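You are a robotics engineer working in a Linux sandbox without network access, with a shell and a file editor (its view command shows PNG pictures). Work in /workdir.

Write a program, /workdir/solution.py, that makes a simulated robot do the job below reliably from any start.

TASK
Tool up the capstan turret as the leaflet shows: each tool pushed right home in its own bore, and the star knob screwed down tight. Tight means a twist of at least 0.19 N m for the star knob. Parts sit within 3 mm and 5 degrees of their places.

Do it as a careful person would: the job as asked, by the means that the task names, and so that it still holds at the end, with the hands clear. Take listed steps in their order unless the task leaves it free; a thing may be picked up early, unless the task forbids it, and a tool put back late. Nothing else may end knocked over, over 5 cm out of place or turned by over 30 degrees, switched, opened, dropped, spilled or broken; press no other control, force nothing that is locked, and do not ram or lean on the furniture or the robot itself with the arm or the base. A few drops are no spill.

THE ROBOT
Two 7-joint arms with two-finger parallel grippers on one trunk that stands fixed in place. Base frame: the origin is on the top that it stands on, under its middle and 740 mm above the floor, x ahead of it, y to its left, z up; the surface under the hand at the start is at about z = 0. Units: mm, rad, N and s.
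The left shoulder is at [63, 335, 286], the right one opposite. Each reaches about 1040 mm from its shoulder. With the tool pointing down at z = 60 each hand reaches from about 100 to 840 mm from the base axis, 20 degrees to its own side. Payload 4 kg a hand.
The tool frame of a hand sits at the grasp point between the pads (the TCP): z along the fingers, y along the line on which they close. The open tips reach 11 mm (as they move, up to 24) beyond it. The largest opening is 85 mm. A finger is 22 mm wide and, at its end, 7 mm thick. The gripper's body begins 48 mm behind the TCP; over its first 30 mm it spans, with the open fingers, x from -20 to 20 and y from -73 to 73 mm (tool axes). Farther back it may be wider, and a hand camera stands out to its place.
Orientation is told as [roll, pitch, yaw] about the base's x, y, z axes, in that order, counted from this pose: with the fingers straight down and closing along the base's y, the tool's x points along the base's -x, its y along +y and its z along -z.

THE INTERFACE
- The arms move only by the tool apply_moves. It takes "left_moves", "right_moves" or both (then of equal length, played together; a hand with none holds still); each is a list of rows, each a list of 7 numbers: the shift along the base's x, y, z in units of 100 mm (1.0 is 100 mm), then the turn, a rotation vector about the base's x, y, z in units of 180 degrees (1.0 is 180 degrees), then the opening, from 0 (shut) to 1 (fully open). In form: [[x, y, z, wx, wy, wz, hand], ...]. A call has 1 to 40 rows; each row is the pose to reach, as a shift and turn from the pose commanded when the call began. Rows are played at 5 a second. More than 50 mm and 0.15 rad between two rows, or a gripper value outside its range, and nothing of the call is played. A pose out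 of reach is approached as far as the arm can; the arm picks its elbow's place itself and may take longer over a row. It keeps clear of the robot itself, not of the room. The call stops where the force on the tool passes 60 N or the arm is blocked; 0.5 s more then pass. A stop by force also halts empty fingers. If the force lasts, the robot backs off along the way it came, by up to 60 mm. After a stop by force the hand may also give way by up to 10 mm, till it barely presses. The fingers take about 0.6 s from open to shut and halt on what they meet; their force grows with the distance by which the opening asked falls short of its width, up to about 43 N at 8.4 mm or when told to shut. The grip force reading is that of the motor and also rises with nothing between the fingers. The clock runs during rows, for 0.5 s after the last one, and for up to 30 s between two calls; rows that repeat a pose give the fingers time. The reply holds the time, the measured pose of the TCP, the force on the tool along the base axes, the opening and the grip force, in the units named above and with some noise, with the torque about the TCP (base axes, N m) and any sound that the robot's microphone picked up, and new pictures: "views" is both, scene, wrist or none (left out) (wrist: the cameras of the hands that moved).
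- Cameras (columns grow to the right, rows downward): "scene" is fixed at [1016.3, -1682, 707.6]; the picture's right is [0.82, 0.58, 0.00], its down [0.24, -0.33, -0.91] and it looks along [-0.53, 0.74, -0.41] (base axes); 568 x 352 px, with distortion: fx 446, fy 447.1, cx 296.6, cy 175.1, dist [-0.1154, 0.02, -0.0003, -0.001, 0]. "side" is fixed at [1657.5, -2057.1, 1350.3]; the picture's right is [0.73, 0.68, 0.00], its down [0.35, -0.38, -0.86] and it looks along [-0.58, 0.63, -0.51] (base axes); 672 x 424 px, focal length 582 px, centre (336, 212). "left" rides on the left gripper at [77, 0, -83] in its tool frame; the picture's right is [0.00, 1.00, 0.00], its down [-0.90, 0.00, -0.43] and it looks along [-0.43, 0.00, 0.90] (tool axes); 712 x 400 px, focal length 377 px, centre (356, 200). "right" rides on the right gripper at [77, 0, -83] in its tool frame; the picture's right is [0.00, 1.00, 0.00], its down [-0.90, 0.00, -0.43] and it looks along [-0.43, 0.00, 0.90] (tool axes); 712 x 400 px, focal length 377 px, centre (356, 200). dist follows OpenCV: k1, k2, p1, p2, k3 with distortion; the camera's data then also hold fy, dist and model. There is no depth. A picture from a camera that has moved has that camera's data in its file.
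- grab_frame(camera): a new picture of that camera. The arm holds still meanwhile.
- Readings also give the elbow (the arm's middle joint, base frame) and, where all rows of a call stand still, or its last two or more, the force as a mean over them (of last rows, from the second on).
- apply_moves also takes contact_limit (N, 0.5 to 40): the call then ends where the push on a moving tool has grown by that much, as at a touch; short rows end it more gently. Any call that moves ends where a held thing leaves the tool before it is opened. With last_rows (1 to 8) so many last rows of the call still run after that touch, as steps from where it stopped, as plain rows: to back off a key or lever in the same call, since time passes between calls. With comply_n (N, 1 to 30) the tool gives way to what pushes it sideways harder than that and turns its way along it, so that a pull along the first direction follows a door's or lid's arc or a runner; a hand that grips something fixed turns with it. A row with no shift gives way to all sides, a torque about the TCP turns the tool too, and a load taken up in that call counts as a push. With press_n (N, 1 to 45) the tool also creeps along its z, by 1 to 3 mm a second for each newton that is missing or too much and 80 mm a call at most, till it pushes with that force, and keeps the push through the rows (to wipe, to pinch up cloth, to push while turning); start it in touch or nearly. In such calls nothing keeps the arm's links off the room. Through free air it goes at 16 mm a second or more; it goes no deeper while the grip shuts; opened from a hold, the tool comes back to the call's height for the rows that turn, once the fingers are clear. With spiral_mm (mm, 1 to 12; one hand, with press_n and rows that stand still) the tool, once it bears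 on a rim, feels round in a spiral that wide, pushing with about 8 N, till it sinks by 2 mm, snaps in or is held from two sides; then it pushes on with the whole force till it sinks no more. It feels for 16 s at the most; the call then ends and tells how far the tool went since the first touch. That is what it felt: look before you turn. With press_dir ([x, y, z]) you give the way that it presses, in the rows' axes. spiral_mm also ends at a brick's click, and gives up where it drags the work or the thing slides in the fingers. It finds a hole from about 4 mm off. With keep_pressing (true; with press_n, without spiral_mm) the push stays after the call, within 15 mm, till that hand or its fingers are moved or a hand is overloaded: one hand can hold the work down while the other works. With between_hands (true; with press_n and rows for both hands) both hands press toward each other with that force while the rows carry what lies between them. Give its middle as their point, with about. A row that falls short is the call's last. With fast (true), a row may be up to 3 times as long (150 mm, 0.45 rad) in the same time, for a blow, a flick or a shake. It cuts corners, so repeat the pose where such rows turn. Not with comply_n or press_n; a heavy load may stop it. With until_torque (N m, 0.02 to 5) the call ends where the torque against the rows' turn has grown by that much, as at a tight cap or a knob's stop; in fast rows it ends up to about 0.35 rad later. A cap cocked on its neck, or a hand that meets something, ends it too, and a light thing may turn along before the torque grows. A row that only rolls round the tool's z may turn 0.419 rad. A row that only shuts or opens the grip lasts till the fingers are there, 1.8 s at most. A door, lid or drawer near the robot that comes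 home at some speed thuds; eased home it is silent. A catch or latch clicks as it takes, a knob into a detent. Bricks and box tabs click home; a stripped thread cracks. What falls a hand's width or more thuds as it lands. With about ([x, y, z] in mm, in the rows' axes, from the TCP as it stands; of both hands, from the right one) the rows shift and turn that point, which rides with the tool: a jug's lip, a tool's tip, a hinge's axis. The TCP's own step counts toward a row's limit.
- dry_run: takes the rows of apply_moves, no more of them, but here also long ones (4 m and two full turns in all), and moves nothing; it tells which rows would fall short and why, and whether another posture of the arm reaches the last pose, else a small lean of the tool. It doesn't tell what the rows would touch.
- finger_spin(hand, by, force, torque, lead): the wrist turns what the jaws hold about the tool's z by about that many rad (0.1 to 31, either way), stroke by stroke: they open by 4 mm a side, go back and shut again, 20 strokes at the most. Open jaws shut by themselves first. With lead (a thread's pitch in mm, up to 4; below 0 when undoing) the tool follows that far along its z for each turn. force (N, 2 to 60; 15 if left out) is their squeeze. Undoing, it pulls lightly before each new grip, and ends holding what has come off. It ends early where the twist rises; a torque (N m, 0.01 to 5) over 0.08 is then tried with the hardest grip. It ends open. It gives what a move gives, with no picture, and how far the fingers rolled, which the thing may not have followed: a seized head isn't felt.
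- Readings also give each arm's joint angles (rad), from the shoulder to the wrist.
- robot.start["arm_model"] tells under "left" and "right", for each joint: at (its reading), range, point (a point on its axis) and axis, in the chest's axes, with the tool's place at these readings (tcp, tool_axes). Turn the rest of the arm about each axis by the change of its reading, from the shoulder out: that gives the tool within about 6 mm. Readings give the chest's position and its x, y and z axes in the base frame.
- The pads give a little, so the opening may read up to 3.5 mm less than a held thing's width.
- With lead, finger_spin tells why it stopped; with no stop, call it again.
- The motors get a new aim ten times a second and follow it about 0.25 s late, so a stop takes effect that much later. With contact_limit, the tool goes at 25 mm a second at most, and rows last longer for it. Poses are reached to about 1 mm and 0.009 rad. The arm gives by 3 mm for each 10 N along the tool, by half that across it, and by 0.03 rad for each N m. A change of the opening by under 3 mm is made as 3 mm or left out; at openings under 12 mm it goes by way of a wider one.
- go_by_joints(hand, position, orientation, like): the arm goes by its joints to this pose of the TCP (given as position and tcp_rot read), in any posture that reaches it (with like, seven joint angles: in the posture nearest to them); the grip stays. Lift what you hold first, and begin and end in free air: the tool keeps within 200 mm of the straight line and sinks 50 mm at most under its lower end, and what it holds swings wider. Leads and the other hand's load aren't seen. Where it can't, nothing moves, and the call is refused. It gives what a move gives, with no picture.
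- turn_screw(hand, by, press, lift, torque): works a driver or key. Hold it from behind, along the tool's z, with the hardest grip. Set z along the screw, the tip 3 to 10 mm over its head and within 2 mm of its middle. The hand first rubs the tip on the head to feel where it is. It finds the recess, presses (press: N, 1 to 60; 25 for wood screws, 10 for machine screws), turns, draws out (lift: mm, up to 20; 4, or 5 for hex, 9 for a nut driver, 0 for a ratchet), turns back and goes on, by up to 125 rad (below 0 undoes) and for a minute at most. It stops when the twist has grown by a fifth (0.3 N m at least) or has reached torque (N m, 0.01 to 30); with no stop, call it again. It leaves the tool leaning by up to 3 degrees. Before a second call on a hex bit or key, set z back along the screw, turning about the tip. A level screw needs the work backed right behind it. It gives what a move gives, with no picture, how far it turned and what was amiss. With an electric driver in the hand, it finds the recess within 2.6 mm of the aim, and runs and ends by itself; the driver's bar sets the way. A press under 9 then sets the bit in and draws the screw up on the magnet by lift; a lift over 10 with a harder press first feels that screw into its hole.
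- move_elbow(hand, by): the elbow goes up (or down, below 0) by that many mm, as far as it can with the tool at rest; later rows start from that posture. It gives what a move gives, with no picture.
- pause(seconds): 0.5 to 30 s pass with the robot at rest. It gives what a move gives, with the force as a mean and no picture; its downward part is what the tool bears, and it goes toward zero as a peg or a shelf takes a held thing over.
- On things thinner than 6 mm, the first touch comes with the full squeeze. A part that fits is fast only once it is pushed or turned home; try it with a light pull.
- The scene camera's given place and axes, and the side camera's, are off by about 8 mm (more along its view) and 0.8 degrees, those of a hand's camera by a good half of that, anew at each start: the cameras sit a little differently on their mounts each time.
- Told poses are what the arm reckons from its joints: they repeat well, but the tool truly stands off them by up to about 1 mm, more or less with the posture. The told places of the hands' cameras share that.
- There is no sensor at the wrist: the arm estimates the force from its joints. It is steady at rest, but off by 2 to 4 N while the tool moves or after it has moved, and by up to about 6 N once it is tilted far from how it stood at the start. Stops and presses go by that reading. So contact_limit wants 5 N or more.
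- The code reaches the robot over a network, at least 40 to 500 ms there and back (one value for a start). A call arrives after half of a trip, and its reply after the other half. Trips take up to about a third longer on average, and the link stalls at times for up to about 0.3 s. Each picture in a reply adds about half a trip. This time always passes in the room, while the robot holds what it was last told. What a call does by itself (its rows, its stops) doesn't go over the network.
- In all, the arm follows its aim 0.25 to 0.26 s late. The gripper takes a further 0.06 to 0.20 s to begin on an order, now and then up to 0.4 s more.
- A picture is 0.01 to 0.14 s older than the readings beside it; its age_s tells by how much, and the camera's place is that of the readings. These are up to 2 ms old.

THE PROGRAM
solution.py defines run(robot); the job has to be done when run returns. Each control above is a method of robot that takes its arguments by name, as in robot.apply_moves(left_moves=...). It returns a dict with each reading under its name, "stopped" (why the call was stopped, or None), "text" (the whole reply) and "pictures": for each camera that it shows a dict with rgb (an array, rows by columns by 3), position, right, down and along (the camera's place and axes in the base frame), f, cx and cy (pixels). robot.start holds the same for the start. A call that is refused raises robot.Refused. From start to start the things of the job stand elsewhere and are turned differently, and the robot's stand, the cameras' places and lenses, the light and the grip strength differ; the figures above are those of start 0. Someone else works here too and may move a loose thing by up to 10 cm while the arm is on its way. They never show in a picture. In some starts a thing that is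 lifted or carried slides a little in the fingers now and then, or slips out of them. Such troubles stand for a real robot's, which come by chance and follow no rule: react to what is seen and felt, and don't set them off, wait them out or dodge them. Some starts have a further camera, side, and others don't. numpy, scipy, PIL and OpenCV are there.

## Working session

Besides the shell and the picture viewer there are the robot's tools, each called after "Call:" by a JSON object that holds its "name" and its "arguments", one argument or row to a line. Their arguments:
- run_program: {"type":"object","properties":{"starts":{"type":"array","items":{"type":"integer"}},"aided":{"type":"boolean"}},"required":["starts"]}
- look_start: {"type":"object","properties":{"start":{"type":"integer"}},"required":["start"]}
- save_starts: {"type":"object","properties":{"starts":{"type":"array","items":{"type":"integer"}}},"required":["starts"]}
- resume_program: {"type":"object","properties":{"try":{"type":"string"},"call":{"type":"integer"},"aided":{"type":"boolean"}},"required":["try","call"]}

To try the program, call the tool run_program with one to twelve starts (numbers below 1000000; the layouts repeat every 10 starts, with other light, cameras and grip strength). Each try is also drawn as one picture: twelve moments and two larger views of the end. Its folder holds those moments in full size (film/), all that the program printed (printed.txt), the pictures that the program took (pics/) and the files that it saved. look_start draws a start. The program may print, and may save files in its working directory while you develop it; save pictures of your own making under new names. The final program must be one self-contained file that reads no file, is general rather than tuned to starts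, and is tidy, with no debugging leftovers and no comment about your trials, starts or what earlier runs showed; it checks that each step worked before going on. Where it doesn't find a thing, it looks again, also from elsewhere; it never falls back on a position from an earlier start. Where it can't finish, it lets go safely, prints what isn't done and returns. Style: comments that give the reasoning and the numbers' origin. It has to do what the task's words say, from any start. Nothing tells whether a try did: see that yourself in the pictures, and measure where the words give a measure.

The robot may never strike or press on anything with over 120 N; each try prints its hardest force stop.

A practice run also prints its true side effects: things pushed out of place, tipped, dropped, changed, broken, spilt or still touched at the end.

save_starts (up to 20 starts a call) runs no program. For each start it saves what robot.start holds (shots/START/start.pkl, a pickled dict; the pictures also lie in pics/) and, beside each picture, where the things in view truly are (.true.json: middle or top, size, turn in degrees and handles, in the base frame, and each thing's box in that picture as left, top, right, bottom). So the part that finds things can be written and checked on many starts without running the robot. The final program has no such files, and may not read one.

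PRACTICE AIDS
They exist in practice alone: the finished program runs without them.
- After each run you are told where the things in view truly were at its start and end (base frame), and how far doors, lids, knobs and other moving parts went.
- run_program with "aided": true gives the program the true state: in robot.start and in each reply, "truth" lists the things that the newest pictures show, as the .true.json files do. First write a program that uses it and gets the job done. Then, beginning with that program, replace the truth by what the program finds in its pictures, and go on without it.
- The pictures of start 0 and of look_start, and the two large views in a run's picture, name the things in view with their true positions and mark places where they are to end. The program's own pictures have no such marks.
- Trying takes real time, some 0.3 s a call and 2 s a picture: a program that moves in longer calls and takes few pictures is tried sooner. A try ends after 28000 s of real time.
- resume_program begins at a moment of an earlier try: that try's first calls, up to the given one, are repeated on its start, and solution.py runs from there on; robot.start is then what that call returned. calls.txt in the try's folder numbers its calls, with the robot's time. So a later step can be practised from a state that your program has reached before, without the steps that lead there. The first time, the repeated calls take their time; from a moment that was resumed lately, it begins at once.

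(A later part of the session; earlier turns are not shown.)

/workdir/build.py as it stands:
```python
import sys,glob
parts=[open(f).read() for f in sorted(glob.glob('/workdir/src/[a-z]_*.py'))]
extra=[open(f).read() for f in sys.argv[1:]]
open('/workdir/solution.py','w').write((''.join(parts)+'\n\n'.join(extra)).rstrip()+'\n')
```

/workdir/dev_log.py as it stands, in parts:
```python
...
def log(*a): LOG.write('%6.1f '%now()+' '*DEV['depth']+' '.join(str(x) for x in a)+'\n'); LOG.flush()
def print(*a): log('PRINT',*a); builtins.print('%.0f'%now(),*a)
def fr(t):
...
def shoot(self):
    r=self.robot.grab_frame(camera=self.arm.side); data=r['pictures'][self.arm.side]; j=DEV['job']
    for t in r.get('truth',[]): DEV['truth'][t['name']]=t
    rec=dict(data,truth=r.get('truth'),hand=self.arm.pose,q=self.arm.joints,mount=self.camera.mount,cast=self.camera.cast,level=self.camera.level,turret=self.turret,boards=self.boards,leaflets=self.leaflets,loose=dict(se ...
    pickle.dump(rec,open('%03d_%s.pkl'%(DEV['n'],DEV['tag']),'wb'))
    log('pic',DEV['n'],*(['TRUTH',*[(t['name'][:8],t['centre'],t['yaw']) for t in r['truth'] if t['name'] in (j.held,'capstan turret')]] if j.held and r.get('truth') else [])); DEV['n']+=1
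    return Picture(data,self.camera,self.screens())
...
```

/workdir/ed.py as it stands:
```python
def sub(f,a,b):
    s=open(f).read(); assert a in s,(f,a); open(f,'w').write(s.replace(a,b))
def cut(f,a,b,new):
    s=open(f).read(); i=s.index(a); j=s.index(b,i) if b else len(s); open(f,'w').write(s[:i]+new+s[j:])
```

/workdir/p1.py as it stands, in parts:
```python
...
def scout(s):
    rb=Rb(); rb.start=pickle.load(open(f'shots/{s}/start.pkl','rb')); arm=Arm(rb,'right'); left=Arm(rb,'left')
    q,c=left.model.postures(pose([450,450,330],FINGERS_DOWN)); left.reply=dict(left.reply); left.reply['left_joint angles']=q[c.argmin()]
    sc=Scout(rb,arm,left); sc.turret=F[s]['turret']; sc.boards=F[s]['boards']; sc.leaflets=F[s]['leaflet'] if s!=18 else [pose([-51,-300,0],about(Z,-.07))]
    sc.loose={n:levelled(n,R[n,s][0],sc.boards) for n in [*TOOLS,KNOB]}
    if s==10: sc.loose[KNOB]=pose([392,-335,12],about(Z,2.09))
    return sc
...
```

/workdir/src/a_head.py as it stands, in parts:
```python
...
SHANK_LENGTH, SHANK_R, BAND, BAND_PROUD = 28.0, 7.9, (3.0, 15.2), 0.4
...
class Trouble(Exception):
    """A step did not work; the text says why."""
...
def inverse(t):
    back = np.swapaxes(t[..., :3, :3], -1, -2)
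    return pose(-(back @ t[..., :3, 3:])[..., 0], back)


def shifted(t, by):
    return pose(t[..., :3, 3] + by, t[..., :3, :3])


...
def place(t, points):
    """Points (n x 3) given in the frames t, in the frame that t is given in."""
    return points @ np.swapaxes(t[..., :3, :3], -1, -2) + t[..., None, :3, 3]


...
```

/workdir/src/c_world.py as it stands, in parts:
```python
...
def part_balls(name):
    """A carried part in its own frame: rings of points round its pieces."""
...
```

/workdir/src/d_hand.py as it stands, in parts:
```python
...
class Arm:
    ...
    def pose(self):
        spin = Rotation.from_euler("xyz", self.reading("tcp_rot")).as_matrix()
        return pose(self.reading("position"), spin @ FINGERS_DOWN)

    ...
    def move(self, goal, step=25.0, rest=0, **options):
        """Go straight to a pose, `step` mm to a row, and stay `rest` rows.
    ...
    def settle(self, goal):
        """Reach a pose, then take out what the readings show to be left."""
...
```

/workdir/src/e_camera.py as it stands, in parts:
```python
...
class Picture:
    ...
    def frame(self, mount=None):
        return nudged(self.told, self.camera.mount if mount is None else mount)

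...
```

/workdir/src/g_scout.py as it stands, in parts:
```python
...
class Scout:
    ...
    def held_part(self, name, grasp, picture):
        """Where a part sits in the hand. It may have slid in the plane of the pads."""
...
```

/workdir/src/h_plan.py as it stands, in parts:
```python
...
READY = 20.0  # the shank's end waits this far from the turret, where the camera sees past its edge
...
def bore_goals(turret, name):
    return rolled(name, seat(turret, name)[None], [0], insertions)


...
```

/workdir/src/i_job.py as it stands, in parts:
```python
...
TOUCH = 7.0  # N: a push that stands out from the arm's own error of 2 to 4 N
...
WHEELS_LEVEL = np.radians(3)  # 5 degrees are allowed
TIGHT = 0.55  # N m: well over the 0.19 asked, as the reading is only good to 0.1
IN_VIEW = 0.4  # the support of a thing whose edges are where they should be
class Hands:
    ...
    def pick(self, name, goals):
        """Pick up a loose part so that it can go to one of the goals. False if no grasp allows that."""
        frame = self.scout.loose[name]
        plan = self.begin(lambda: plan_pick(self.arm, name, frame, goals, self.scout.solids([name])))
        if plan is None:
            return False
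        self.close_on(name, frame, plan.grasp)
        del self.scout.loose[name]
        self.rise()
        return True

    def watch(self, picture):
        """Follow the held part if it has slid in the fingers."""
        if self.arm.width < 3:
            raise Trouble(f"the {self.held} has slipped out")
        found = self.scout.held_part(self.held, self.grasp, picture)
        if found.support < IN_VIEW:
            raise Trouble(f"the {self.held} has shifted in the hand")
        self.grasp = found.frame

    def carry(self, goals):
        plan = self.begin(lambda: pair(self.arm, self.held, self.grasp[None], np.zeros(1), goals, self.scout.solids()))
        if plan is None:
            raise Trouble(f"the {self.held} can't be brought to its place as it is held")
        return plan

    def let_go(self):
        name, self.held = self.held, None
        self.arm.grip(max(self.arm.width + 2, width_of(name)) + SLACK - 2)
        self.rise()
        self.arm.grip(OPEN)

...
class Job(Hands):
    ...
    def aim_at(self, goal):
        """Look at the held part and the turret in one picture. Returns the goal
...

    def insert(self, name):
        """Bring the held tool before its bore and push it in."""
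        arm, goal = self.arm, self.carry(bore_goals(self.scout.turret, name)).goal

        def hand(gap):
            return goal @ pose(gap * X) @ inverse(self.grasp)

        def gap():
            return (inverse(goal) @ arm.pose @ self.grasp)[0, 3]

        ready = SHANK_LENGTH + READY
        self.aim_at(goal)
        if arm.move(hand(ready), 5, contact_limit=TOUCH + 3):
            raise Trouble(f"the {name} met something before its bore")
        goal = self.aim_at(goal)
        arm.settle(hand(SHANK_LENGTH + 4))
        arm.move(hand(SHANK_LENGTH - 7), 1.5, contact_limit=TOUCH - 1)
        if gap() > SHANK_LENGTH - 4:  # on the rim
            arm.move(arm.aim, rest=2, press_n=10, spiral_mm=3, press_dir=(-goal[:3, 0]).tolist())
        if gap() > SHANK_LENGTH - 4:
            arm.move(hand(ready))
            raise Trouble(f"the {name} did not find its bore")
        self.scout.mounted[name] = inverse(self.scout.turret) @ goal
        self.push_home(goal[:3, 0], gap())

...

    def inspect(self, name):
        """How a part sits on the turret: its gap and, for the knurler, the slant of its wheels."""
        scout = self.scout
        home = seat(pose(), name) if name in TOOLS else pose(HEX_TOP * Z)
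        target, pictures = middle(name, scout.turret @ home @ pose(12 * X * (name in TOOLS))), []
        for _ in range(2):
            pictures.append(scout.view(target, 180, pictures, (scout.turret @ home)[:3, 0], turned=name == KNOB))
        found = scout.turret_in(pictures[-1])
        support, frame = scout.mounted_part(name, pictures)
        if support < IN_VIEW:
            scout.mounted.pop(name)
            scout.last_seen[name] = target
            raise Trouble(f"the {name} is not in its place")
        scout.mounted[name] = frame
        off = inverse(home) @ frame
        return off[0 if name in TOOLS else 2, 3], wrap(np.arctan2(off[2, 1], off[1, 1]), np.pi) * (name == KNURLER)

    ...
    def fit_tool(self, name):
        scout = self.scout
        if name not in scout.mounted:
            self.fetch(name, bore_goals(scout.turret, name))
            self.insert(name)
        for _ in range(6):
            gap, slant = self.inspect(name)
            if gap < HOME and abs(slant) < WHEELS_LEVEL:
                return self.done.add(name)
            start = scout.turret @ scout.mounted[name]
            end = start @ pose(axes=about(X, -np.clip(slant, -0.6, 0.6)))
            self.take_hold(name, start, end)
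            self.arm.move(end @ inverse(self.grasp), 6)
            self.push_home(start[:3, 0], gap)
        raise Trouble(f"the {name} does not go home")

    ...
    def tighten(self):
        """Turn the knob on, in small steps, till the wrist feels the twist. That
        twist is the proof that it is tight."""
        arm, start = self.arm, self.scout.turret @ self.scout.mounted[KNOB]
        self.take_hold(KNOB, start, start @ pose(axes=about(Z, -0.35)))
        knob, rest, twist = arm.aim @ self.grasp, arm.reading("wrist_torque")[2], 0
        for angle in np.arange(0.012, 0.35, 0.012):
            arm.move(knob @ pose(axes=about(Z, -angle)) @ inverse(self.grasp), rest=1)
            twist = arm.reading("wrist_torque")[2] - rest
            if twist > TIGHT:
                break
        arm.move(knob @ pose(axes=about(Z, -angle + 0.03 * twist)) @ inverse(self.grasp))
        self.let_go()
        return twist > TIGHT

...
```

```bash
cd /workdir; cut -c1-200 runs/010_start14/log.txt | grep -v "pic [0-9]*$" | tail -n +76 | grep -v "> \(aim_at\|let_go\|pick\|close_on\|locate\|inspect\|insert\)\|< \(pick\|aim_at\|begin\)\|apply_moves {} .* w [2-9][0-9].[0-9] |$" | sed 's/the force on the tool changed.*//' ; grep -A40 "> tighten" runs/010_start14/log.txt | cut -c1-150 | tail -32
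```

```text
 304.5  < inspect [0.565, -0.0] cpu 0.4
 304.5 > fit_tool stock stop
 311.0  < locate [ 123.6 -779.4   12.7] rpy[  0.2   0.  121.4] cpu 1.4
 328.1    apply_moves {'contact_limit': 10.0} p [ 113.2 -762.6   26. ] F [-0.5 -2.1  1.8] T [0.44 0.07 0.07] w 35.7 |
 343.4    pic 31 TRUTH ('capstan ', [246.0, -636.0, 49.0], 86.0) ('stock st', [340.0, -725.0, 149.0], -34.0)
 343.4    < held_part Fit(0.51 [19.4  0.  12.9] rpy[-179.9   -0.8 -180. ]) cpu 0.1
 343.4    < turret_in Fit(0.88 [ 244.7 -661.3    0.1] rpy[ 0.   0.  86.6]) cpu 0.0
 348.1   apply_moves {'contact_limit': 10.0} p [ 343.1 -726.8   77.2] F [ 0.4 -1.3 -4.1] T [ 0.34  0.32 -0.13] w 25.2 |
 348.1    pic 32 TRUTH ('capstan ', [246.0, -636.0, 49.0], 86.0) ('stock st', [340.0, -725.0, 64.0], -33.0)
 348.1    < held_part Fit(0.57 [19.5  0.1 13.5] rpy[-179.9   -1.8  179.9]) cpu 0.1
 348.1    < turret_in Fit(0.71 [ 244.6 -661.3   -0.1] rpy[ 0.   0.  86.8]) cpu 0.0
 353.2   apply_moves {'contact_limit': 6.0} p [ 319.8 -710.6   78. ] F [ 0.9 -1.5 -3.1] T [-0.06  0.22 -0.22] w 25.2 |
 353.2   > push_home [ 0.84 -0.55 -0.  ] 20.792
 355.0    apply_moves {'contact_limit': 11.0} p [ 305.2 -701.2   77.8] F [ 1.1 -3.3 -3.5] T [ 0.27  0.2  -0.1 ] w 25.2 |
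 358.4    apply_moves {'contact_limit': 9.0} p [ 302.8 -699.6   78.1] F [ 1.6 -2.2 -4.2] T [ 0.28  0.4  -0.03] w 25.2 | stopped in row 14 (right hand): 
 373.9   < turret_in Fit(0.85 [ 244.8 -660.9    0.2] rpy[ 0.  0. 86.]) cpu 0.0
 373.9   < mounted_part [0.699, '[-24.5 -43.4  63.8] rpy[  -0.     0.2 -120. ]'] cpu 0.1
 373.9  < inspect [-0.18, -0.0] cpu 0.4
 373.9 > fit_tool knurling head
 382.9  < locate [ 402.6 -749.2   18.6] rpy[-0.9 -0.  -5.8] cpu 2.2
 403.3    apply_moves {'contact_limit': 10.0} p [ 422.9 -751.    27.5] F [-0.4 -0.4  0.4] T [ 0.26  0.   -0.02] w 47.2 |
 414.4    pic 38 TRUTH ('capstan ', [246.0, -636.0, 49.0], 86.0) ('knurling', [253.0, -555.0, 149.0], 86.0)
 414.4    < held_part Fit(0.60 [20.3 -0.3  8.8] rpy[179.3  -0.3 180. ]) cpu 0.1
 414.4    < turret_in Fit(0.85 [ 244.3 -660.6    0.1] rpy[ 0.  0. 86.]) cpu 0.0
 419.2   apply_moves {'contact_limit': 10.0} p [ 253.4 -543.4   72.9] F [-0.5 -1.4 -3.4] T [ 0.21 -0.25 -0.09] w 36.8 |
 419.2    pic 39 TRUTH ('capstan ', [246.0, -636.0, 49.0], 86.0) ('knurling', [252.0, -554.0, 64.0], 86.0)
 419.2    < held_part Fit(0.63 [20.5 -0.1  8.8] rpy[-179.3   -0.2 -179.9]) cpu 0.1
 419.2    < turret_in Fit(0.73 [ 244.4 -660.9    0.2] rpy[ 0.  0. 86.]) cpu 0.0
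 424.2   apply_moves {'contact_limit': 6.0} p [ 251.  -569.5   73.3] F [-0.5 -0.8 -4. ] T [ 0.23 -0.01 -0.1 ] w 36.8 |
 424.2   > push_home [ 0.07  1.   -0.  ] 21.098
 426.3    apply_moves {'contact_limit': 11.0} p [ 249.3 -588.    73.2] F [-0.8 -0.9 -4.9] T [0.12 0.07 0.09] w 36.8 |
 429.8    apply_moves {'contact_limit': 9.0} p [ 249.5 -590.7   73.5] F [ 0.1 -0.4 -4.3] T [ 0.16  0.2  -0.13] w 36.8 | stopped in row 14 (right hand): 
 447.6   < turret_in Fit(0.86 [ 245.1 -661.7   -0.3] rpy[ 0.   0.  86.1]) cpu 0.1
 447.6   < mounted_part [0.557, '[50.8  0.3 63.6] rpy[ 0.4  0.6 -0. ]'] cpu 0.2
 447.6  < inspect [0.779, 0.006] cpu 0.6
 447.6 > fit_tool die holder
 464.9  < locate [ 238.  -435.5   32.5] rpy[   0.     0.  -120.8] cpu 1.3
 487.6    apply_moves {'contact_limit': 10.0} p [ 229.8 -454.8   43.7] F [-0.7  0.  -0.2] T [ 0.11 -0.01 -0.14] w 51.2 |
 505.1    pic 45 TRUTH ('capstan ', [246.0, -636.0, 49.0], 86.0) ('die hold', [336.0, -617.0, 149.0], 26.0)
 505.1    < held_part Fit(0.66 [20.  -0.1 11.2] rpy[-168.2   -0.2  179.8]) cpu 0.1
 505.1    < turret_in Fit(0.82 [ 245.2 -660.8    0.1] rpy[ 0.   0.  86.2]) cpu 0.1
 509.7   apply_moves {'contact_limit': 10.0} p [ 351.4 -609.2   75. ] F [-0.4 -1.4 -3.6] T [ 0.34  0.13 -0.06] w 41.6 |
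 509.7    pic 46 TRUTH ('capstan ', [246.0, -636.0, 49.0], 86.0) ('die hold', [335.0, -616.0, 63.0], 26.0)
 509.7    < held_part Fit(0.68 [20.3  0.2 11.4] rpy[-168.2   -0.6  179.8]) cpu 0.1
 509.7    < turret_in Fit(0.61 [ 245.1 -660.5    0.1] rpy[ 0.   0.  86.2]) cpu 0.1
 514.9   apply_moves {'contact_limit': 6.0} p [ 326.5 -620.6   76.2] F [ 0.  -1.2 -3.8] T [ 0.38 -0.03 -0.39] w 41.6 |
 514.9   > push_home [ 0.9   0.44 -0.  ] 20.491
 516.7    apply_moves {'contact_limit': 11.0} p [ 310.7 -628.5   76.1] F [ 0.4 -0.7 -4.5] T [-0.11  0.19 -0.27] w 41.6 |
 520.2    apply_moves {'contact_limit': 9.0} p [ 307.9 -629.9   76.1] F [ 6.5  2.7 -4.1] T [-0.1   0.02 -0.3 ] w 41.6 |
 535.6   < turret_in Fit(0.82 [ 244.5 -660.8    0.5] rpy[ 0.   0.  85.9]) cpu 0.1
 535.6   < mounted_part [0.628, '[ 25.4 -42.8  63.2] rpy[ -0.    0.3 -60.2]'] cpu 0.1
 535.6  < inspect [-0.224, -0.0] cpu 0.5
 535.6 > fit_tool drill chuck
 547.2  < locate [ 434.2 -825.7   16.5] rpy[ -0.2  -0.  -94.8] cpu 1.3
 567.3    apply_moves {'contact_limit': 10.0} p [ 435.7 -845.4   32.2] F [ 1.6 -1.4 -2.8] T [ 0.22  0.2  -0.15] w 43.7 |
 578.2    pic 52 TRUTH ('capstan ', [246.0, -636.0, 49.0], 86.0) ('drill ch', [141.0, -711.0, 150.0], -154.0)
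 578.2    < held_part Fit(0.49 [19.9 -0.3 15.6] rpy[-168.1   -0.7 -179.7]) cpu 0.1
 578.2    < turret_in Fit(0.90 [ 244.4 -661.4    0.2] rpy[ 0.   0.  86.2]) cpu 0.1
 583.0   apply_moves {'contact_limit': 10.0} p [ 139.5 -713.3   80. ] F [ 0.9 -1.  -3.4] T [ 0.1   0.17 -0.14] w 33.6 |
 583.0    pic 53 TRUTH ('capstan ', [246.0, -636.0, 49.0], 86.0) ('drill ch', [141.0, -712.0, 64.0], -154.0)
 583.0    < held_part Fit(0.56 [20.  -0.1 15.3] rpy[-168.1    0.8 -179.7]) cpu 0.1
 583.0    < turret_in Fit(0.82 [ 243.8 -661.2    0.1] rpy[ 0.   0.  86.3]) cpu 0.1
 588.0   apply_moves {'contact_limit': 6.0} p [ 161.7 -702.2   79.3] F [ 1.2 -0.8 -2.6] T [ 0.04  0.09 -0.22] w 33.6 |
 588.0   > push_home [-0.9  -0.44  0.  ] 21.55
 590.0    apply_moves {'contact_limit': 11.0} p [ 178.1 -693.9   79.4] F [-2.  -2.7 -1.4] T [ 0.34 -0.27 -0.22] w 34.0 |
 593.5    apply_moves {'contact_limit': 9.0} p [ 182.2 -692.    79.8] F [-8.1 -5.7 -2.1] T [ 0.2   0.07 -0.2 ] w 34.0 |
 610.3   < turret_in Fit(0.86 [ 245.1 -661.1    0. ] rpy[ 0.   0.  86.1]) cpu 0.1
 610.3   < mounted_part [0.629, '[-25.   43.8  63.7] rpy[ -0.    0.2 119.5]'] cpu 0.1
 610.3  < inspect [0.424, -0.0] cpu 0.5
 610.3 > screw_on
 629.4  < locate [ 386.8 -296.8   12. ] rpy[ 0.  -0.  37.4] cpu 0.9
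 644.3    apply_moves {'contact_limit': 10.0} p [ 386.8 -297.    39.7] F [ 0.8 -2.2  0.2] T [ 0.32  0.14 -0.18] w 56.5 |
 656.3   pic 59 TRUTH ('capstan ', [246.0, -636.0, 49.0], 86.0) ('star kno', [245.0, -661.0, 186.0], -64.0)
 656.3   < held_part Fit(0.93 [ 1.5  0.2 26. ] rpy[-179.1    1.6   29.9]) cpu 0.1
 656.3   < turret_in Fit(0.87 [ 244.6 -661.     0.1] rpy[ 0.   0.  86.2]) cpu 0.1
 659.9  apply_moves {'contact_limit': 10.0} p [ 245.1 -660.1  144.3] F [ 1.2 -1.6 -1.2] T [ 0.37  0.14 -0.01] w 44.7 |
 659.9   pic 60 TRUTH ('capstan ', [246.0, -636.0, 49.0], 86.0) ('star kno', [245.0, -659.0, 130.0], -64.0)
 659.9   < held_part Fit(0.74 [ 1.8 -0.1 25.8] rpy[-179.     1.6   29.7]) cpu 0.1
 659.9   < turret_in Fit(0.81 [ 244.5 -661.1    0. ] rpy[ 0.   0.  86.3]) cpu 0.1
 665.1  apply_moves {'contact_limit': 6.0} p [ 244.5 -661.   125.1] F [ 2.8 -0.4 -1.3] T [ 0.05  0.26 -0.25] w 44.7 | stopped in row 9 (right hand): 
 731.6  finger_spin {'by': 25} p [ 244.8 -661.5  121.1] F [ 0.  -2.9 -0.6] T [ 0.64  0.15 -0.2 ] w 66.8 | fingers rolled: 15.882 strokes: 6
 793.4  finger_spin {'by': 25} p [ 244.5 -660.6  118. ] F [ 2.  -0.4 -0.2] T [ 0.11  0.33 -0.3 ] w 66.8 | fingers rolled: 12.566 strokes: 5
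 831.4  finger_spin {'by': 25} p [ 244.4 -660.9  116.8] F [ 0.5 -2.2 -0.2] T [ 0.42  0.11 -0.01] w 67.2 | fingers rolled: 3.822 strokes: 4 stopped: the twist at the wrist rose to the torque asked for
 848.5  < turret_in Fit(0.87 [ 244.8 -660.7    0.5] rpy[ 0.   0.  86.1]) cpu 0.1
 848.5  < mounted_part [0.725, '[ 0.8  0.3 88.1] rpy[-0.3 -0.1 22.5]'] cpu 0.1
 848.5 < inspect [0.092, -0.0] cpu 0.5
 848.5 > tighten
 848.5  > take_hold star knob [ 244.8 -660.6   88.1] rpy[ -0.3  -0.1 108.6] [ 244.8 -660.6   88.1] rpy[-0.3 -0.2 88.6]
 862.7    apply_moves {'contact_limit': 10.0} p [ 245.4 -660.6  114.5] F [ 0.3 -0.9  2.5] T [ 0.17  0.11 -0.23] w 56.1 |
 877.2 < tighten True cpu 0.5
 877.2 PRINT all six tools are home and the star knob is tight
 877.2 END cpu 46 pics 64 calls 258
 848.5 > tighten
 848.5  > take_hold star knob [ 244.8 -660.6   88.1] rpy[ -0.3  -0.1 108.6] [ 244.8 -660.6   88.1] rpy[-0.3 -0.2 88.6]
 855.9   < begin Plan(grasp [ 0.   0.  27.3] rpy[ 0.  0. 90.] goal [ 244.8 -660.6   88.1] rpy[-0.3 -0.2 88.6]) cpu 0.4
 855.9   > close_on star knob [ 244.8 -660.6   88.1] rpy[ -0.3  -0.1 108.6] [ 0.   0.  27.3] rpy[180.   0.  90.]
 855.9    pic 63
 857.7    apply_moves {} p [ 244.6 -660.9  200.7] F [ 2.  -0.1  1.1] T [ 0.02  0.45 -0.1 ] w 56.1 |
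 858.5    apply_moves {} p [ 244.9 -660.9  200.3] F [ 0.3 -0.1  0.4] T [ 0.04  0.19 -0.24] w 56.1 |
 862.7    apply_moves {'contact_limit': 10.0} p [ 245.4 -660.6  114.5] F [ 0.3 -0.9  2.5] T [ 0.17  0.11 -0.23] w 56.1 |
 864.4    apply_moves {} p [ 245.4 -660.5  114.9] F [ 0.1 -1.1  2.4] T [ 0.23  0.08 -0.2 ] w 45.1 |
 865.5  apply_moves {} p [ 245.4 -660.5  114.9] F [-0.1 -1.3  2.3] T [0.25 0.07 0.04] w 45.1 |
 866.5  apply_moves {} p [ 245.4 -660.5  114.9] F [-0.8 -2.   1.6] T [0.27 0.01 0.19] w 45.1 |
 867.5  apply_moves {} p [ 245.4 -660.5  114.9] F [-0.7 -1.1  0.8] T [ 0.21 -0.02  0.2 ] w 45.1 |
 868.5  apply_moves {} p [ 245.4 -660.5  114.9] F [-0.2 -1.5  1.5] T [0.22 0.05 0.24] w 45.1 |
 869.6  apply_moves {} p [ 245.4 -660.5  114.9] F [ 0.  -1.9  1.8] T [0.26 0.14 0.24] w 45.1 |
 870.6  apply_moves {} p [ 245.4 -660.5  114.9] F [ 0.4 -2.1  1.4] T [0.33 0.16 0.25] w 45.1 |
 871.7  apply_moves {} p [ 245.4 -660.5  114.9] F [ 0.1 -1.9  1. ] T [0.29 0.15 0.2 ] w 45.1 |
 872.7  apply_moves {} p [ 245.4 -660.5  114.9] F [-0.2 -2.2  1.1] T [0.32 0.14 0.37] w 45.1 |
 873.5  apply_moves {} p [ 245.4 -660.5  114.9] F [ 0.  -2.   1.1] T [0.3  0.15 0.18] w 45.1 |
 873.5  > let_go
 877.2 < tighten True cpu 0.5
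 877.2 PRINT all six tools are home and the star knob is tight
 877.2 END cpu 46 pics 64 calls 258
```

```bash
cd /workdir; cat > tmp/e4.py <<'E'
from ed import *
j='src/i_job.py'
cut(j,"    def insert(self, name):","    def inspect(",'''    def gap(self, goal):
        """How far the held tool is, along its axis, from this frame."""
        return (inverse(goal) @ self.arm.pose @ self.grasp)[0, 3]

    def advance(self, goal, gap, step, force):
        """Push the held tool along its bore, to this gap or till the force has grown so much."""
        arm = self.arm
        arm.move(shifted(arm.aim, goal[:3, 0] * (gap - self.gap(goal))), step, contact_limit=force)

    def insert(self, name):
        """Bring the held tool before its bore and push it in."""
        arm, goal = self.arm, self.carry(bore_goals(self.scout.turret, name)).goal

        def hand(gap):
            return goal @ pose(gap * X) @ inverse(self.grasp)

        self.aim_at(goal)
        if arm.move(hand(SHANK_LENGTH + READY), 5, contact_limit=TOUCH + 3):
            raise Trouble(f"the {name} met something before its bore")
        goal = self.aim_at(goal)
        arm.settle(hand(SHANK_LENGTH + 4))
        self.advance(goal, 18, 1.5, TOUCH + 1)
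        for width in (2.5, 4):
            if self.gap(goal) > 22:  # on the rim, or wedged at the mouth
                arm.move(arm.aim, rest=2, press_n=10, spiral_mm=width, press_dir=(-goal[:3, 0]).tolist())
        if self.gap(goal) > 22:
            arm.move(hand(SHANK_LENGTH + READY))
            raise Trouble(f"the {name} did not find its bore")
        self.scout.mounted[name] = inverse(self.scout.turret) @ goal
        self.push_home(goal)

    def push_home(self, goal):
        """Push the held tool in till its shoulder bears. The last mm go slowly, for
        a stop comes 0.25 s late and the turret slides at about 16 N."""
        if self.gap(goal) > 4:
            self.advance(goal, 3, 3, TOUCH + 4)
        self.advance(goal, -4, 0.6, TOUCH + 2)
        self.let_go()

''')
sub(j,"self.push_home(start[:3, 0], gap)","self.push_home(end @ pose(-gap * X))")
sub(j,"TIGHT = 0.55  # N m: well over the 0.19 asked, as the reading is only good to 0.1","TIGHT = 0.7  # N m: the knob is then at its stop, well over the 0.19 asked; the reading is good to 0.1")
sub(j,"np.arange(0.012, 0.35, 0.012)","np.arange(0.01, 0.35, 0.01)")
sub(j,"""        self.grasp = found.frame

""","""        corners = part_balls(self.held)[:, :3]
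        if np.linalg.norm(place(found.frame, corners) - place(self.grasp, corners), axis=1).max() > 2.5:
            self.grasp = found.frame

""")
sub(j,"""        del self.scout.loose[name]
""","""        del self.scout.loose[name]
        self.scout.held_part(name, self.grasp, self.scout.shoot())
""")
E
PYTHONPATH=. python tmp/e4.py; python build.py dev_log.py
cat > lg.sh <<'E'
#!/bin/bash
# brief log of a run
grep -v "pic [0-9]*$" $1/log.txt | grep -v "> \(aim_at\|let_go\|pick\|close_on\|inspect\|insert\|push_home\)\|< \(pick\|aim_at\|turret_in\)\|apply_moves {} .* w [0-9.]* |$" | sed 's/the force on the tool changed.*//; s/apply_moves//; s/contact_limit/cl/; s/ cpu [0-9.]*$//' | cut -c1-${2:-170}
E
chmod +x lg.sh
```

```text
(no output)
```

Call:
{"name": "run_program", "arguments": {
  "starts": [10,13,15,19],
  "aided": true
}}

```text
start 10: the program ran to its end; ended at 1091 s after 433 calls; force stops 0; side effects: none; picture: runs/011_start10/film.png
truly, at the start (base frame, mm): capstan turret middle [222.0, -639.0, 49.0], turned 81.0 degrees; stock stop middle [416.0, -785.0, 13.0], turned -76.0 degrees; countersink middle [346.0, -641.0, 14.0], turned -60.0 degrees; drill chuck middle [58.0, -878.0, 17.0], turned -89.0 degrees; tap holder middle [207.0, -268.0, 27.0], turned -15.0 degrees; knurling head middle [103.0, -1087.0, 19.0], turned -82.0 degrees; die holder middle [389.0, -444.0, 33.0], turned 93.0 degrees; star knob middle [392.0, -335.0, 25.0], turned 120.0 degrees; turret parts board middle [281.0, -369.0, 8.0], turned 85.0 degrees; brown postal box left front ear middle [358.0, 70.0, 2.0], turned to 0.0 degrees (shut 90.0, open 0.0); brown postal box left side middle [267.0, 69.0, 2.0], turned to 0.0 degrees (shut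 90.0, open 0.0); brown postal box inner wall middle [402.0, 170.0, 2.0], turned to 0.0 degrees (shut 90.0, open 0.0); brown postal box wall top middle [380.0, 170.0, 2.0], turned to 0.0 degrees (shut 90.0, open 0.0); brown postal box front wall middle [357.0, 170.0, 2.0], turned to -0.0 degrees (shut 90.0, open 0.0); brown postal box middle [267.0, 170.0, 2.0], turned 90.0 degrees; brown postal box left back ear middle [177.0, 70.0, 2.0], turned to 0.0 degrees (shut 90.0, open 0.0)
truly, at the end (base frame, mm): capstan turret middle [222.0, -639.0, 49.0], turned 81.0 degrees; stock stop middle [270.0, -706.0, 63.0], turned -39.0 degrees; countersink middle [208.0, -729.0, 63.0], turned -99.0 degrees; drill chuck middle [155.0, -688.0, 64.0], turned -159.0 degrees; tap holder middle [161.0, -618.0, 64.0], turned 141.0 degrees; knurling head middle [227.0, -605.0, 63.0], turned 81.0 degrees; die holder middle [268.0, -645.0, 64.0], turned 21.0 degrees; star knob middle [218.0, -664.0, 101.0], turned 89.0 degrees; turret leaflet middle [-66.0, -661.0, 133.0], turned 94.0 degrees; vee block middle [360.0, 390.0, 13.0], turned 96.0 degrees; turret parts board middle [281.0, -369.0, 8.0], turned 85.0 degrees; turret parts board middle [250.0, -979.0, 8.0], turned 83.0 degrees; setting block middle [260.0, 400.0, 10.0], turned 85.0 degrees; brown postal box right front ear middle [358.0, 270.0, 2.0], turned to 0.0 degrees (shut 90.0, open 0.0); brown postal box right side middle [267.0, 271.0, 2.0], turned to 0.0 degrees (shut 90.0, open 0.0); brown postal box inner wall middle [402.0, 170.0, 2.0], turned to 0.0 degrees (shut 90.0, open 0.0)
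truly, parts that move: brown postal box left front ear turns from 90 (shut) to 0 (open) degrees: 0 at the start, 0 to 0 on the way, 0 at the end; brown postal box left side turns from 90 (shut) to 0 (open) degrees: 0 at the start, 0 to 0 on the way, 0 at the end; brown postal box inner wall turns from 90 (shut) to 0 (open) degrees: 0 at the start, 0 to 0 on the way, 0 at the end; brown postal box wall top turns from 90 (shut) to 0 (open) degrees: 0 at the start, 0 to 0 on the way, 0 at the end; brown postal box front wall turns from 90 (shut) to 0 (open) degrees: -0 at the start, -0 to -0 on the way, -0 at the end; brown postal box left back ear turns from 90 (shut) to 0 (open) degrees: 0 at the start, 0 to 0 on the way, 0 at the end; brown postal box right front ear turns from 90 (shut) to 0 (open) degrees: 0 at the start, 0 to 0 on the way, 0 at the end; brown postal box right side turns from 90 (shut) to 0 (open) degrees: 0 at the start, 0 to 0 on the way, 0 at the end
637 the knurling head is not where it was; trying again
667 the knurling head is not where it was; trying again
698 the knurling head is not where it was; trying again
728 the knurling head is not where it was; trying again
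758 the knurling head is not where it was; trying again
1091 all six tools are home and the star knob is tight

start 13: the program ran to its end; ended at 5181 s after 2537 calls; force stops 0; side effects: turret stock stop on the floor; turret die holder on the floor; picture: runs/011_start13/film.png
truly, at the start (base frame, mm): capstan turret middle [200.0, -330.0, 49.0], turned 91.0 degrees; stock stop middle [286.0, -570.0, 25.0], turned -17.0 degrees; countersink middle [314.0, 126.0, 16.0], turned 62.0 degrees; drill chuck middle [277.0, -696.0, 29.0], turned -52.0 degrees; tap holder middle [45.0, 141.0, 15.0], turned -122.0 degrees; knurling head middle [323.0, -297.0, 19.0], turned -128.0 degrees; die holder middle [386.0, -23.0, 33.0], turned -157.0 degrees; star knob middle [297.0, 4.0, 25.0], turned 26.0 degrees; turret parts board middle [217.0, -637.0, 8.0], turned 87.0 degrees; turret parts board middle [237.0, -8.0, 8.0], turned 93.0 degrees
truly, at the end (base frame, mm): capstan turret middle [201.0, -330.0, 49.0], turned 92.0 degrees; stock stop middle [664.0, 588.0, -727.0], turned -103.0 degrees; countersink middle [43.0, -813.0, 14.0], turned 30.0 degrees; drill chuck middle [272.0, -641.0, 29.0], turned 0.0 degrees; tap holder middle [325.0, -808.0, 15.0], turned 30.0 degrees; knurling head middle [178.0, -836.0, 19.0], turned 90.0 degrees; die holder middle [705.0, -415.0, -719.0], turned 171.0 degrees; star knob middle [280.0, -20.0, 25.0], turned 90.0 degrees; turret parts board middle [237.0, -8.0, 8.0], turned 93.0 degrees; brown postal box inner wall middle [352.0, 520.0, 2.0], turned to 0.0 degrees (shut 90.0, open 0.0); brown postal box wall top middle [330.0, 520.0, 2.0], turned to 0.0 degrees (shut 90.0, open 0.0); brown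 postal box left front ear middle [308.0, 420.0, 2.0], turned to 0.0 degrees (shut 90.0, open 0.0); brown postal box front wall middle [307.0, 520.0, 2.0], turned to -0.0 degrees (shut 90.0, open 0.0); brown postal box left side middle [217.0, 419.0, 2.0], turned to 0.0 degrees (shut 90.0, open 0.0); brown postal box middle [217.0, 520.0, 2.0], turned 90.0 degrees; brown postal box right side middle [217.0, 621.0, 2.0], turned to 0.0 degrees (shut 90.0, open 0.0)
truly, parts that move: brown postal box left front ear turns from 90 (shut) to 0 (open) degrees: 0 at the start, 0 to 0 on the way, 0 at the end; brown postal box inner wall turns from 90 (shut) to 0 (open) degrees: 0 at the start, 0 to 0 on the way, 0 at the end; brown postal box wall top turns from 90 (shut) to 0 (open) degrees: 0 at the start, 0 to 0 on the way, 0 at the end; brown postal box front wall turns from 90 (shut) to 0 (open) degrees: -0 at the start, -0 to -0 on the way, -0 at the end; brown postal box left side turns from 90 (shut) to 0 (open) degrees: 0 at the start, 0 to 0 on the way, 0 at the end; brown postal box right side turns from 90 (shut) to 0 (open) degrees: 0 at the start, 0 to 0 on the way, 0 at the end; brown postal box back wall turns from 90 (shut) to 0 (open) degrees: -0 at the start, -0 to -0 on the way, -0 at the end; brown postal box lid turns from 90 (shut) to 0 (open) degrees: 0 at the start, 0 to 0 on the way, 0 at the end
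ying again
425 the stock stop can't be brought to its place as it is held; trying again
426 the stock stop can't be brought to its place as it is held; trying again
426 the stock stop can't be brought to its place as it is held; trying again
463 the turret is not where it was; trying again
530 the turret is not where it was; trying again
711 no grasp brings the tap holder to its place; trying again
750 the turret is not where it was; trying again
958 the die holder is not to be found; trying again
1110 no grasp brings the tap holder to its place; trying again
1150 the turret is not where it was; trying again
1206 the fingers did not close on the knurling head as they should; trying again
1361 the stock stop is not to be found; trying again
1412 the turret is not where it was; trying again
1568 no grasp brings the tap holder to its place; trying again
1603 the turret is not where it was; trying again
1672 the turret is not where it was; trying again
1851 the stock stop is not to be found; trying again
2003 the die holder is not to be found; trying again
2055 the turret is not where it was; trying again
2127 the turret is not where it was; trying again
2282 no grasp brings the tap holder to its place; trying again
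2322 the turret is not where it was; trying again
2500 the stock stop is not to be found; trying again
2654 the die holder is not to be found; trying again
2704 the turret is not where it was; trying again
2771 the turret is not where it was; trying again
2831 the turret is not where it was; trying again
2977 no grasp brings the tap holder to its place; trying again
3132 the stock stop is not to be found; trying again
3291 the die holder is not to be found; trying again
3341 the turret is not where it was; trying again
3496 no grasp brings the tap holder to its place; trying again
3534 the turret is not where it was; trying again
3590 the turret is not where it was; trying again
4099 the stock stop is not to be found; trying again
4265 the die holder is not to be found; trying again
4419 no grasp brings the star knob to its place; trying again
4570 no grasp brings the star knob to its place; trying again
4718 no grasp brings the star knob to its place; trying again
4871 no grasp brings the star knob to its place; trying again
5022 no grasp brings the star knob to its place; trying again
5179 no grasp brings the star knob to its place; trying again
5181 not done: stock stop, countersink, drill chuck, tap holder, knurling head, die holder, star knob

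start 15: the program ran to its end; ended at 1119 s after 467 calls; force stops 0; side effects: none; picture: runs/011_start15/film.png
truly, at the start (base frame, mm): capstan turret middle [243.0, -639.0, 49.0], turned 94.0 degrees; stock stop middle [316.0, -953.0, 25.0], turned -176.0 degrees; countersink middle [459.0, -347.0, 14.0], turned 122.0 degrees; drill chuck middle [384.0, -852.0, 29.0], turned -105.0 degrees; tap holder middle [141.0, -236.0, 15.0], turned -118.0 degrees; knurling head middle [395.0, -664.0, 19.0], turned -151.0 degrees; die holder middle [123.0, -566.0, 21.0], turned -39.0 degrees; star knob middle [271.0, -275.0, 25.0], turned 47.0 degrees; turret leaflet middle [-47.0, -686.0, 133.0], turned 91.0 degrees; brown postal box left front ear middle [358.0, 70.0, 2.0], turned to 0.0 degrees (shut 90.0, open 0.0); brown postal box left side middle [267.0, 69.0, 2.0], turned to 0.0 degrees (shut 90.0, open 0.0); brown postal box inner wall middle [402.0, 170.0, 2.0], turned to 0.0 degrees (shut 90.0, open 0.0); brown postal box wall top middle [380.0, 170.0, 2.0], turned to 0.0 degrees (shut 90.0, open 0.0); brown postal box front wall middle [358.0, 170.0, 2.0], turned to -0.0 degrees (shut 90.0, open 0.0); brown postal box middle [267.0, 170.0, 2.0], turned 90.0 degrees; brown postal box left back ear middle [177.0, 70.0, 2.0], turned to 0.0 degrees (shut 90.0, open 0.0)
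truly, at the end (base frame, mm): capstan turret middle [243.0, -639.0, 49.0], turned 94.0 degrees; stock stop middle [305.0, -694.0, 63.0], turned -26.0 degrees; countersink middle [249.0, -730.0, 63.0], turned -86.0 degrees; drill chuck middle [189.0, -702.0, 63.0], turned -146.0 degrees; tap holder middle [179.0, -632.0, 63.0], turned 154.0 degrees; knurling head middle [241.0, -605.0, 63.0], turned 94.0 degrees; die holder middle [290.0, -634.0, 64.0], turned 34.0 degrees; star knob middle [245.0, -664.0, 101.0], turned 142.0 degrees; turret leaflet middle [-47.0, -686.0, 133.0], turned 91.0 degrees; vee block middle [360.0, 390.0, 13.0], turned 96.0 degrees; turret parts board middle [256.0, -950.0, 8.0], turned 87.0 degrees; turret parts board middle [291.0, -359.0, 8.0], turned 95.0 degrees; setting block middle [260.0, 400.0, 10.0], turned 85.0 degrees; brown postal box right front ear middle [358.0, 270.0, 2.0], turned to 0.0 degrees (shut 90.0, open 0.0); brown postal box right side middle [267.0, 271.0, 2.0], turned to 0.0 degrees (shut 90.0, open 0.0); brown postal box inner wall middle [402.0, 170.0, 2.0], turned to 0.0 degrees (shut 90.0, open 0.0)
truly, parts that move: brown postal box left front ear turns from 90 (shut) to 0 (open) degrees: 0 at the start, 0 to 0 on the way, 0 at the end; brown postal box left side turns from 90 (shut) to 0 (open) degrees: 0 at the start, 0 to 0 on the way, 0 at the end; brown postal box inner wall turns from 90 (shut) to 0 (open) degrees: 0 at the start, 0 to 0 on the way, 0 at the end; brown postal box wall top turns from 90 (shut) to 0 (open) degrees: 0 at the start, 0 to 0 on the way, 0 at the end; brown postal box front wall turns from 90 (shut) to 0 (open) degrees: -0 at the start, -0 to -0 on the way, -0 at the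 end; brown postal box left back ear turns from 90 (shut) to 0 (open) degrees: 0 at the start, 0 to 0 on the way, 0 at the end; brown postal box right front ear turns from 90 (shut) to 0 (open) degrees: 0 at the start, 0 to 0 on the way, 0 at the end; brown postal box right side turns from 90 (shut) to 0 (open) degrees: 0 at the start, 0 to 0 on the way, 0 at the end
183 the arm stopped on its way (stopped (right hand): the held thing left the tool; the commanded pose is now the measured one); trying again
580 the turret is not where it was; trying again
1118 all six tools are home and the star knob is tight

start 19: the program ran to its end; ended at 2544 s after 1239 calls; force stops 0; side effects: none; picture: runs/011_start19/film.png
truly, at the start (base frame, mm): capstan turret middle [211.0, -313.0, 49.0], turned 93.0 degrees; stock stop middle [172.0, -609.0, 25.0], turned -170.0 degrees; countersink middle [168.0, -169.0, 14.0], turned -179.0 degrees; drill chuck middle [374.0, -602.0, 29.0], turned -30.0 degrees; tap holder middle [289.0, -141.0, 27.0], turned 29.0 degrees; knurling head middle [70.0, -449.0, 19.0], turned -156.0 degrees; die holder middle [181.0, -71.0, 33.0], turned -152.0 degrees; star knob middle [374.0, 41.0, 18.0], turned 129.0 degrees; turret parts board middle [224.0, -42.0, 8.0], turned 92.0 degrees; turret parts board middle [246.0, -623.0, 8.0], turned 94.0 degrees
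truly, at the end (base frame, mm): capstan turret middle [212.0, -314.0, 49.0], turned 93.0 degrees; stock stop middle [152.0, -144.0, 25.0], turned -164.0 degrees; countersink middle [168.0, -169.0, 14.0], turned -179.0 degrees; drill chuck middle [188.0, -444.0, 17.0], turned 6.0 degrees; tap holder middle [25.0, -798.0, 15.0], turned 90.0 degrees; knurling head middle [123.0, 174.0, 19.0], turned -120.0 degrees; die holder middle [283.0, -621.0, 33.0], turned 0.0 degrees; star knob middle [212.0, -780.0, 13.0], turned -43.0 degrees; turret parts board middle [246.0, -625.0, 8.0], turned 95.0 degrees; brown postal box inner wall middle [352.0, 520.0, 2.0], turned to 0.0 degrees (shut 90.0, open 0.0); brown postal box wall top middle [330.0, 520.0, 2.0], turned to 0.0 degrees (shut 90.0, open 0.0); brown postal box left front ear middle [308.0, 420.0, 2.0], turned to 0.0 degrees (shut 90.0, open 0.0); brown postal box front wall middle [308.0, 520.0, 2.0], turned to -0.0 degrees (shut 90.0, open 0.0); brown postal box right front ear middle [309.0, 620.0, 2.0], turned to 0.0 degrees (shut 90.0, open 0.0); brown postal box left side middle [217.0, 419.0, 2.0], turned to 0.0 degrees (shut 90.0, open 0.0); brown postal box middle [217.0, 520.0, 2.0], turned 90.0 degrees
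truly, parts that move: brown postal box left front ear turns from 90 (shut) to 0 (open) degrees: 0 at the start, 0 to 0 on the way, 0 at the end; brown postal box inner wall turns from 90 (shut) to 0 (open) degrees: 0 at the start, 0 to 0 on the way, 0 at the end; brown postal box wall top turns from 90 (shut) to 0 (open) degrees: 0 at the start, 0 to 0 on the way, 0 at the end; brown postal box front wall turns from 90 (shut) to 0 (open) degrees: -0 at the start, -0 to -0 on the way, -0 at the end; brown postal box right front ear turns from 90 (shut) to 0 (open) degrees: 0 at the start, 0 to 0 on the way, 0 at the end; brown postal box left side turns from 90 (shut) to 0 (open) degrees: 0 at the start, 0 to 0 on the way, 0 at the end; brown postal box right side turns from 90 (shut) to 0 (open) degrees: 0 at the start, 0 to 0 on the way, 0 at the end; brown postal box left back ear turns from 90 (shut) to 0 (open) degrees: 0 at the start, 0 to 0 on the way, 0 at the end
ght to its place as it is held; trying again
588 the turret is not where it was; trying again
632 the fingers find no way to the countersink; trying again
651 the fingers find no way to the stock stop; trying again
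700 the turret is not where it was; trying again
742 the hand did not get where it should (stopped in row 4 (right hand): the held thing left the tool; the commanded pose is now the measured one); trying again
797 the turret is not where it was; trying again
847 the turret is not where it was; trying again
892 the fingers find no way to the countersink; trying again
911 the fingers find no way to the stock stop; trying again
954 the arm stopped on its way (stopped (right hand): the held thing left the tool; the commanded pose is now the measured one); trying again
990 the turret is not where it was; trying again
1042 the turret is not where it was; trying again
1093 the fingers find no way to the drill chuck; trying again
1112 the fingers find no way to the drill chuck; trying again
1136 the fingers find no way to the countersink; trying again
1189 the turret is not where it was; trying again
1238 the fingers find no way to the stock stop; trying again
1280 the turret is not where it was; trying again
1342 the turret is not where it was; trying again
1395 the fingers met something beside the drill chuck; trying again
1420 the fingers find no way to the countersink; trying again
1439 the fingers find no way to the stock stop; trying again
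1475 the turret is not where it was; trying again
1544 the turret is not where it was; trying again
1603 the turret is not where it was; trying again
1656 the fingers met something beside the drill chuck; trying again
1681 the fingers find no way to the countersink; trying again
1700 the fingers find no way to the stock stop; trying again
1738 the turret is not where it was; trying again
1790 the turret is not where it was; trying again
1861 the turret is not where it was; trying again
1963 the arm stopped on its way (stopped (right hand): the held thing left the tool; the commanded pose is now the measured one); trying again
2021 the fingers find no way to the star knob; trying again
2032 the fingers find no way to the star knob; trying again
2468 the star knob can't be made out; trying again
2492 the fingers find no way to the star knob; trying again
2539 the fingers find no way to the star knob; trying again
2544 not done: stock stop, countersink, drill chuck, tap holder, knurling head, die holder, star knob
```

```bash
cd /workdir; sed -i "s/; builtins.print('%.0f'%now(),\*a)//" dev_log.py; ./lg.sh runs/011_start13 190 | head -62
```

```text
   0.0 > prepare
 144.8 turret [ 200.9 -354.7   -0. ] rpy[ 0.  -0.  91.6] mount [-4.    4.96 -1.3  -0.07  0.28  0.13] boards ['[ 217.3 -637.5   -0. ] rpy[-0.   0.  87.3]', '[237.6  -9.1  -0. ] rpy[-0.   0.  
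 144.8    stock stop [ 269.7 -565.1   23.9] rpy[  0.   -1.4 -16.5]
 144.8    countersink [306.5 114.7  14.8] rpy[ 0.1  7.4 60.8]
 144.8    drill chuck [ 265.5 -682.2   29.2] rpy[ -0.   -0.1 -52.3]
 144.8    tap holder [ 57.4 161.4  13.5] rpy[   0.     0.8 -122.5]
 144.8    knurling head [ 328.9 -289.8   19. ] rpy[ 179.1   -0.2 -128. ]
 144.8    die holder [386.  -23.6  23.6] rpy[  -0.     2.  -156.6]
 144.8    star knob [297.1   3.3  10.8] rpy[-0.2  0.2 26.9]
 144.8 > make_room
 144.8  > draw_out [ 289.5 -370.2   -0. ] rpy[ 0.  -0.  91.6]
 144.8   > locate knurling head
 190.3   < locate [ 329.  -290.2   18.6] rpy[   0.1    0.  -128.3]
 190.3   > move_aside knurling head
 201.7     < begin Plan(grasp [20.   0.  12.5] rpy[0.1 0.  0. ] goal [  30.  -820.    18.6] rpy[ 0.  0. 30.])
 208.2       {'cl': 10.0} p [ 316.2 -306.2   30.3] F [1.1 0.4 0.1] T [0.03 0.12 0.15] w 47.1 |
 209.7     pic 18 TRUTH ('capstan ', [200.0, -330.0, 49.0], 91.0) ('knurling', [323.0, -297.0, 19.0], -128.0)
 209.7     < held_part Fit(0.58 [20.9  0.  11.3] rpy[179.8  -0.3 179.8])
 211.3    > lay_down Goals
 219.3     < begin Plan(grasp [20.8  0.  11.6] rpy[-0.  -0.1  0.1] goal [  30.  -820.    18.6] rpy[ 0.  0. 30.])
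 223.0      {'cl': 7.0} p [  48.4 -810.    44.9] F [-1.3 -1.  -1.4] T [ 0.28 -0.16  0.16] w 37.2 |
 226.9      {'cl': 6.0} p [  48.4 -809.6   30.5] F [-1.2  0.7  0.6] T [ 0.14 -0.16  0.05] w 37.2 | stopped in row 16 (right hand): 
 230.6   > take_hold turret [ 200.9 -354.7   -0. ] rpy[ 0.  -0.  91.6] [ 289.5 -370.2   -0. ] rpy[ 0.  -0.  91.6]
 238.2    < begin Plan(grasp [ 33.2  -0.  108.1] rpy[-19.4   5.1 -75.9] goal [ 289.5 -370.2   -0. ] rpy[ 0.  -0.  91.6])
 244.9      {'cl': 10.0} p [ 205.8 -356.4  114.5] F [-1.3 -1.   8.1] T [ 0.3  -0.31  0.01] w 21.6 |
 248.8    {'cl': 40} p [ 235.5 -361.1  114.3] F [-1.1 -0.6  2.6] T [ 0.17 -0.1   0.05] w 0.0 | stopped in row 8 (right hand): the held thing left the tool; the commanded pose is now the meas
 252.6   > refit_turret
 286.9 PRINT the turret can't be made out; trying again
 286.9 > recover
 288.2 > make_room
 288.2  > draw_out [ 278.2 -348.4    0. ] rpy[ 0.  -0.  91.6]
 288.2   > take_hold turret [ 229.5 -359.7    0. ] rpy[ 0.  -0.  91.6] [ 278.2 -348.4    0. ] rpy[ 0.  -0.  91.6]
 301.6    < begin Plan(grasp [ 26.7   0.  110.2] rpy[-15.5   4.1 -75.6] goal [ 278.2 -348.4    0. ] rpy[ 0.  -0.  91.6])
 301.6 PRINT the turret is not where it was; trying again
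 301.6 > recover
 302.7 > make_room
 302.7  > draw_out [ 278.2 -348.4    0. ] rpy[ 0.  -0.  91.6]
 302.7   > take_hold turret [ 229.5 -359.7    0. ] rpy[ 0.  -0.  91.6] [ 278.2 -348.4    0. ] rpy[ 0.  -0.  91.6]
 309.6    < begin Plan(grasp [ 26.7   0.  110.2] rpy[-15.5   4.1 -75.6] goal [ 278.2 -348.4    0. ] rpy[ 0.  -0.  91.6])
 309.6 PRINT the turret is not where it was; trying again
 309.6 > recover
 310.7 > make_room
 310.7  > draw_out [ 278.2 -348.4    0. ] rpy[ 0.  -0.  91.6]
 310.7   > take_hold turret [ 229.5 -359.7    0. ] rpy[ 0.  -0.  91.6] [ 278.2 -348.4    0. ] rpy[ 0.  -0.  91.6]
 317.5    < begin Plan(grasp [ 26.7   0.  110.2] rpy[-15.5   4.1 -75.6] goal [ 278.2 -348.4    0. ] rpy[ 0.  -0.  91.6])
 317.5 PRINT the turret is not where it was; trying again
 317.5 > recover
 318.6 > fit_tool stock stop
 318.6  > locate stock stop
 327.4  < locate [ 269.6 -564.7   24.7] rpy[  0.   -0.  -17.2]
 333.9   < begin Plan(grasp [20.   0.  13.5] rpy[0. 0. 0.] goal [ 273.5 -383.5   64. ] rpy[ -0.    0.  -28.4])
 340.8     {'cl': 10.0} p [ 289.2 -570.4   38.5] F [-0.4  0.9  1.6] T [0.13 0.07 0.01] w 35.7 |
 342.0   pic 30 TRUTH ('capstan ', [201.0, -330.0, 49.0], 92.0) ('stock st', [286.0, -569.0, 25.0], -17.0)
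 342.0   < held_part Fit(0.59 [20.5 -0.3 13.5] rpy[-179.9   -0.7  179.4])
 362.4   < begin Plan(grasp [20.4  0.  13.9] rpy[ 0.1 -0.2  0.3] goal [ 273.5 -383.5   64. ] rpy[ -0.    0.  -28.4])
 362.4    pic 31 TRUTH ('capstan ', [201.0, -330.0, 49.0], 92.0) ('stock st', [330.0, -414.0, 149.0], -29.0)
 362.4    < held_part Fit(0.58 [20.5 -0.4 13.4] rpy[-179.9   -0.4  179.8])
 362.4 PRINT the turret is not where it was; trying again
 362.4 > recover
 362.4  > lay_down Goals
 362.4   < begin None
 362.4 PRINT the stock stop can't be brought to its place as it is held; trying again
```

View /workdir/runs/011_start13/film.png

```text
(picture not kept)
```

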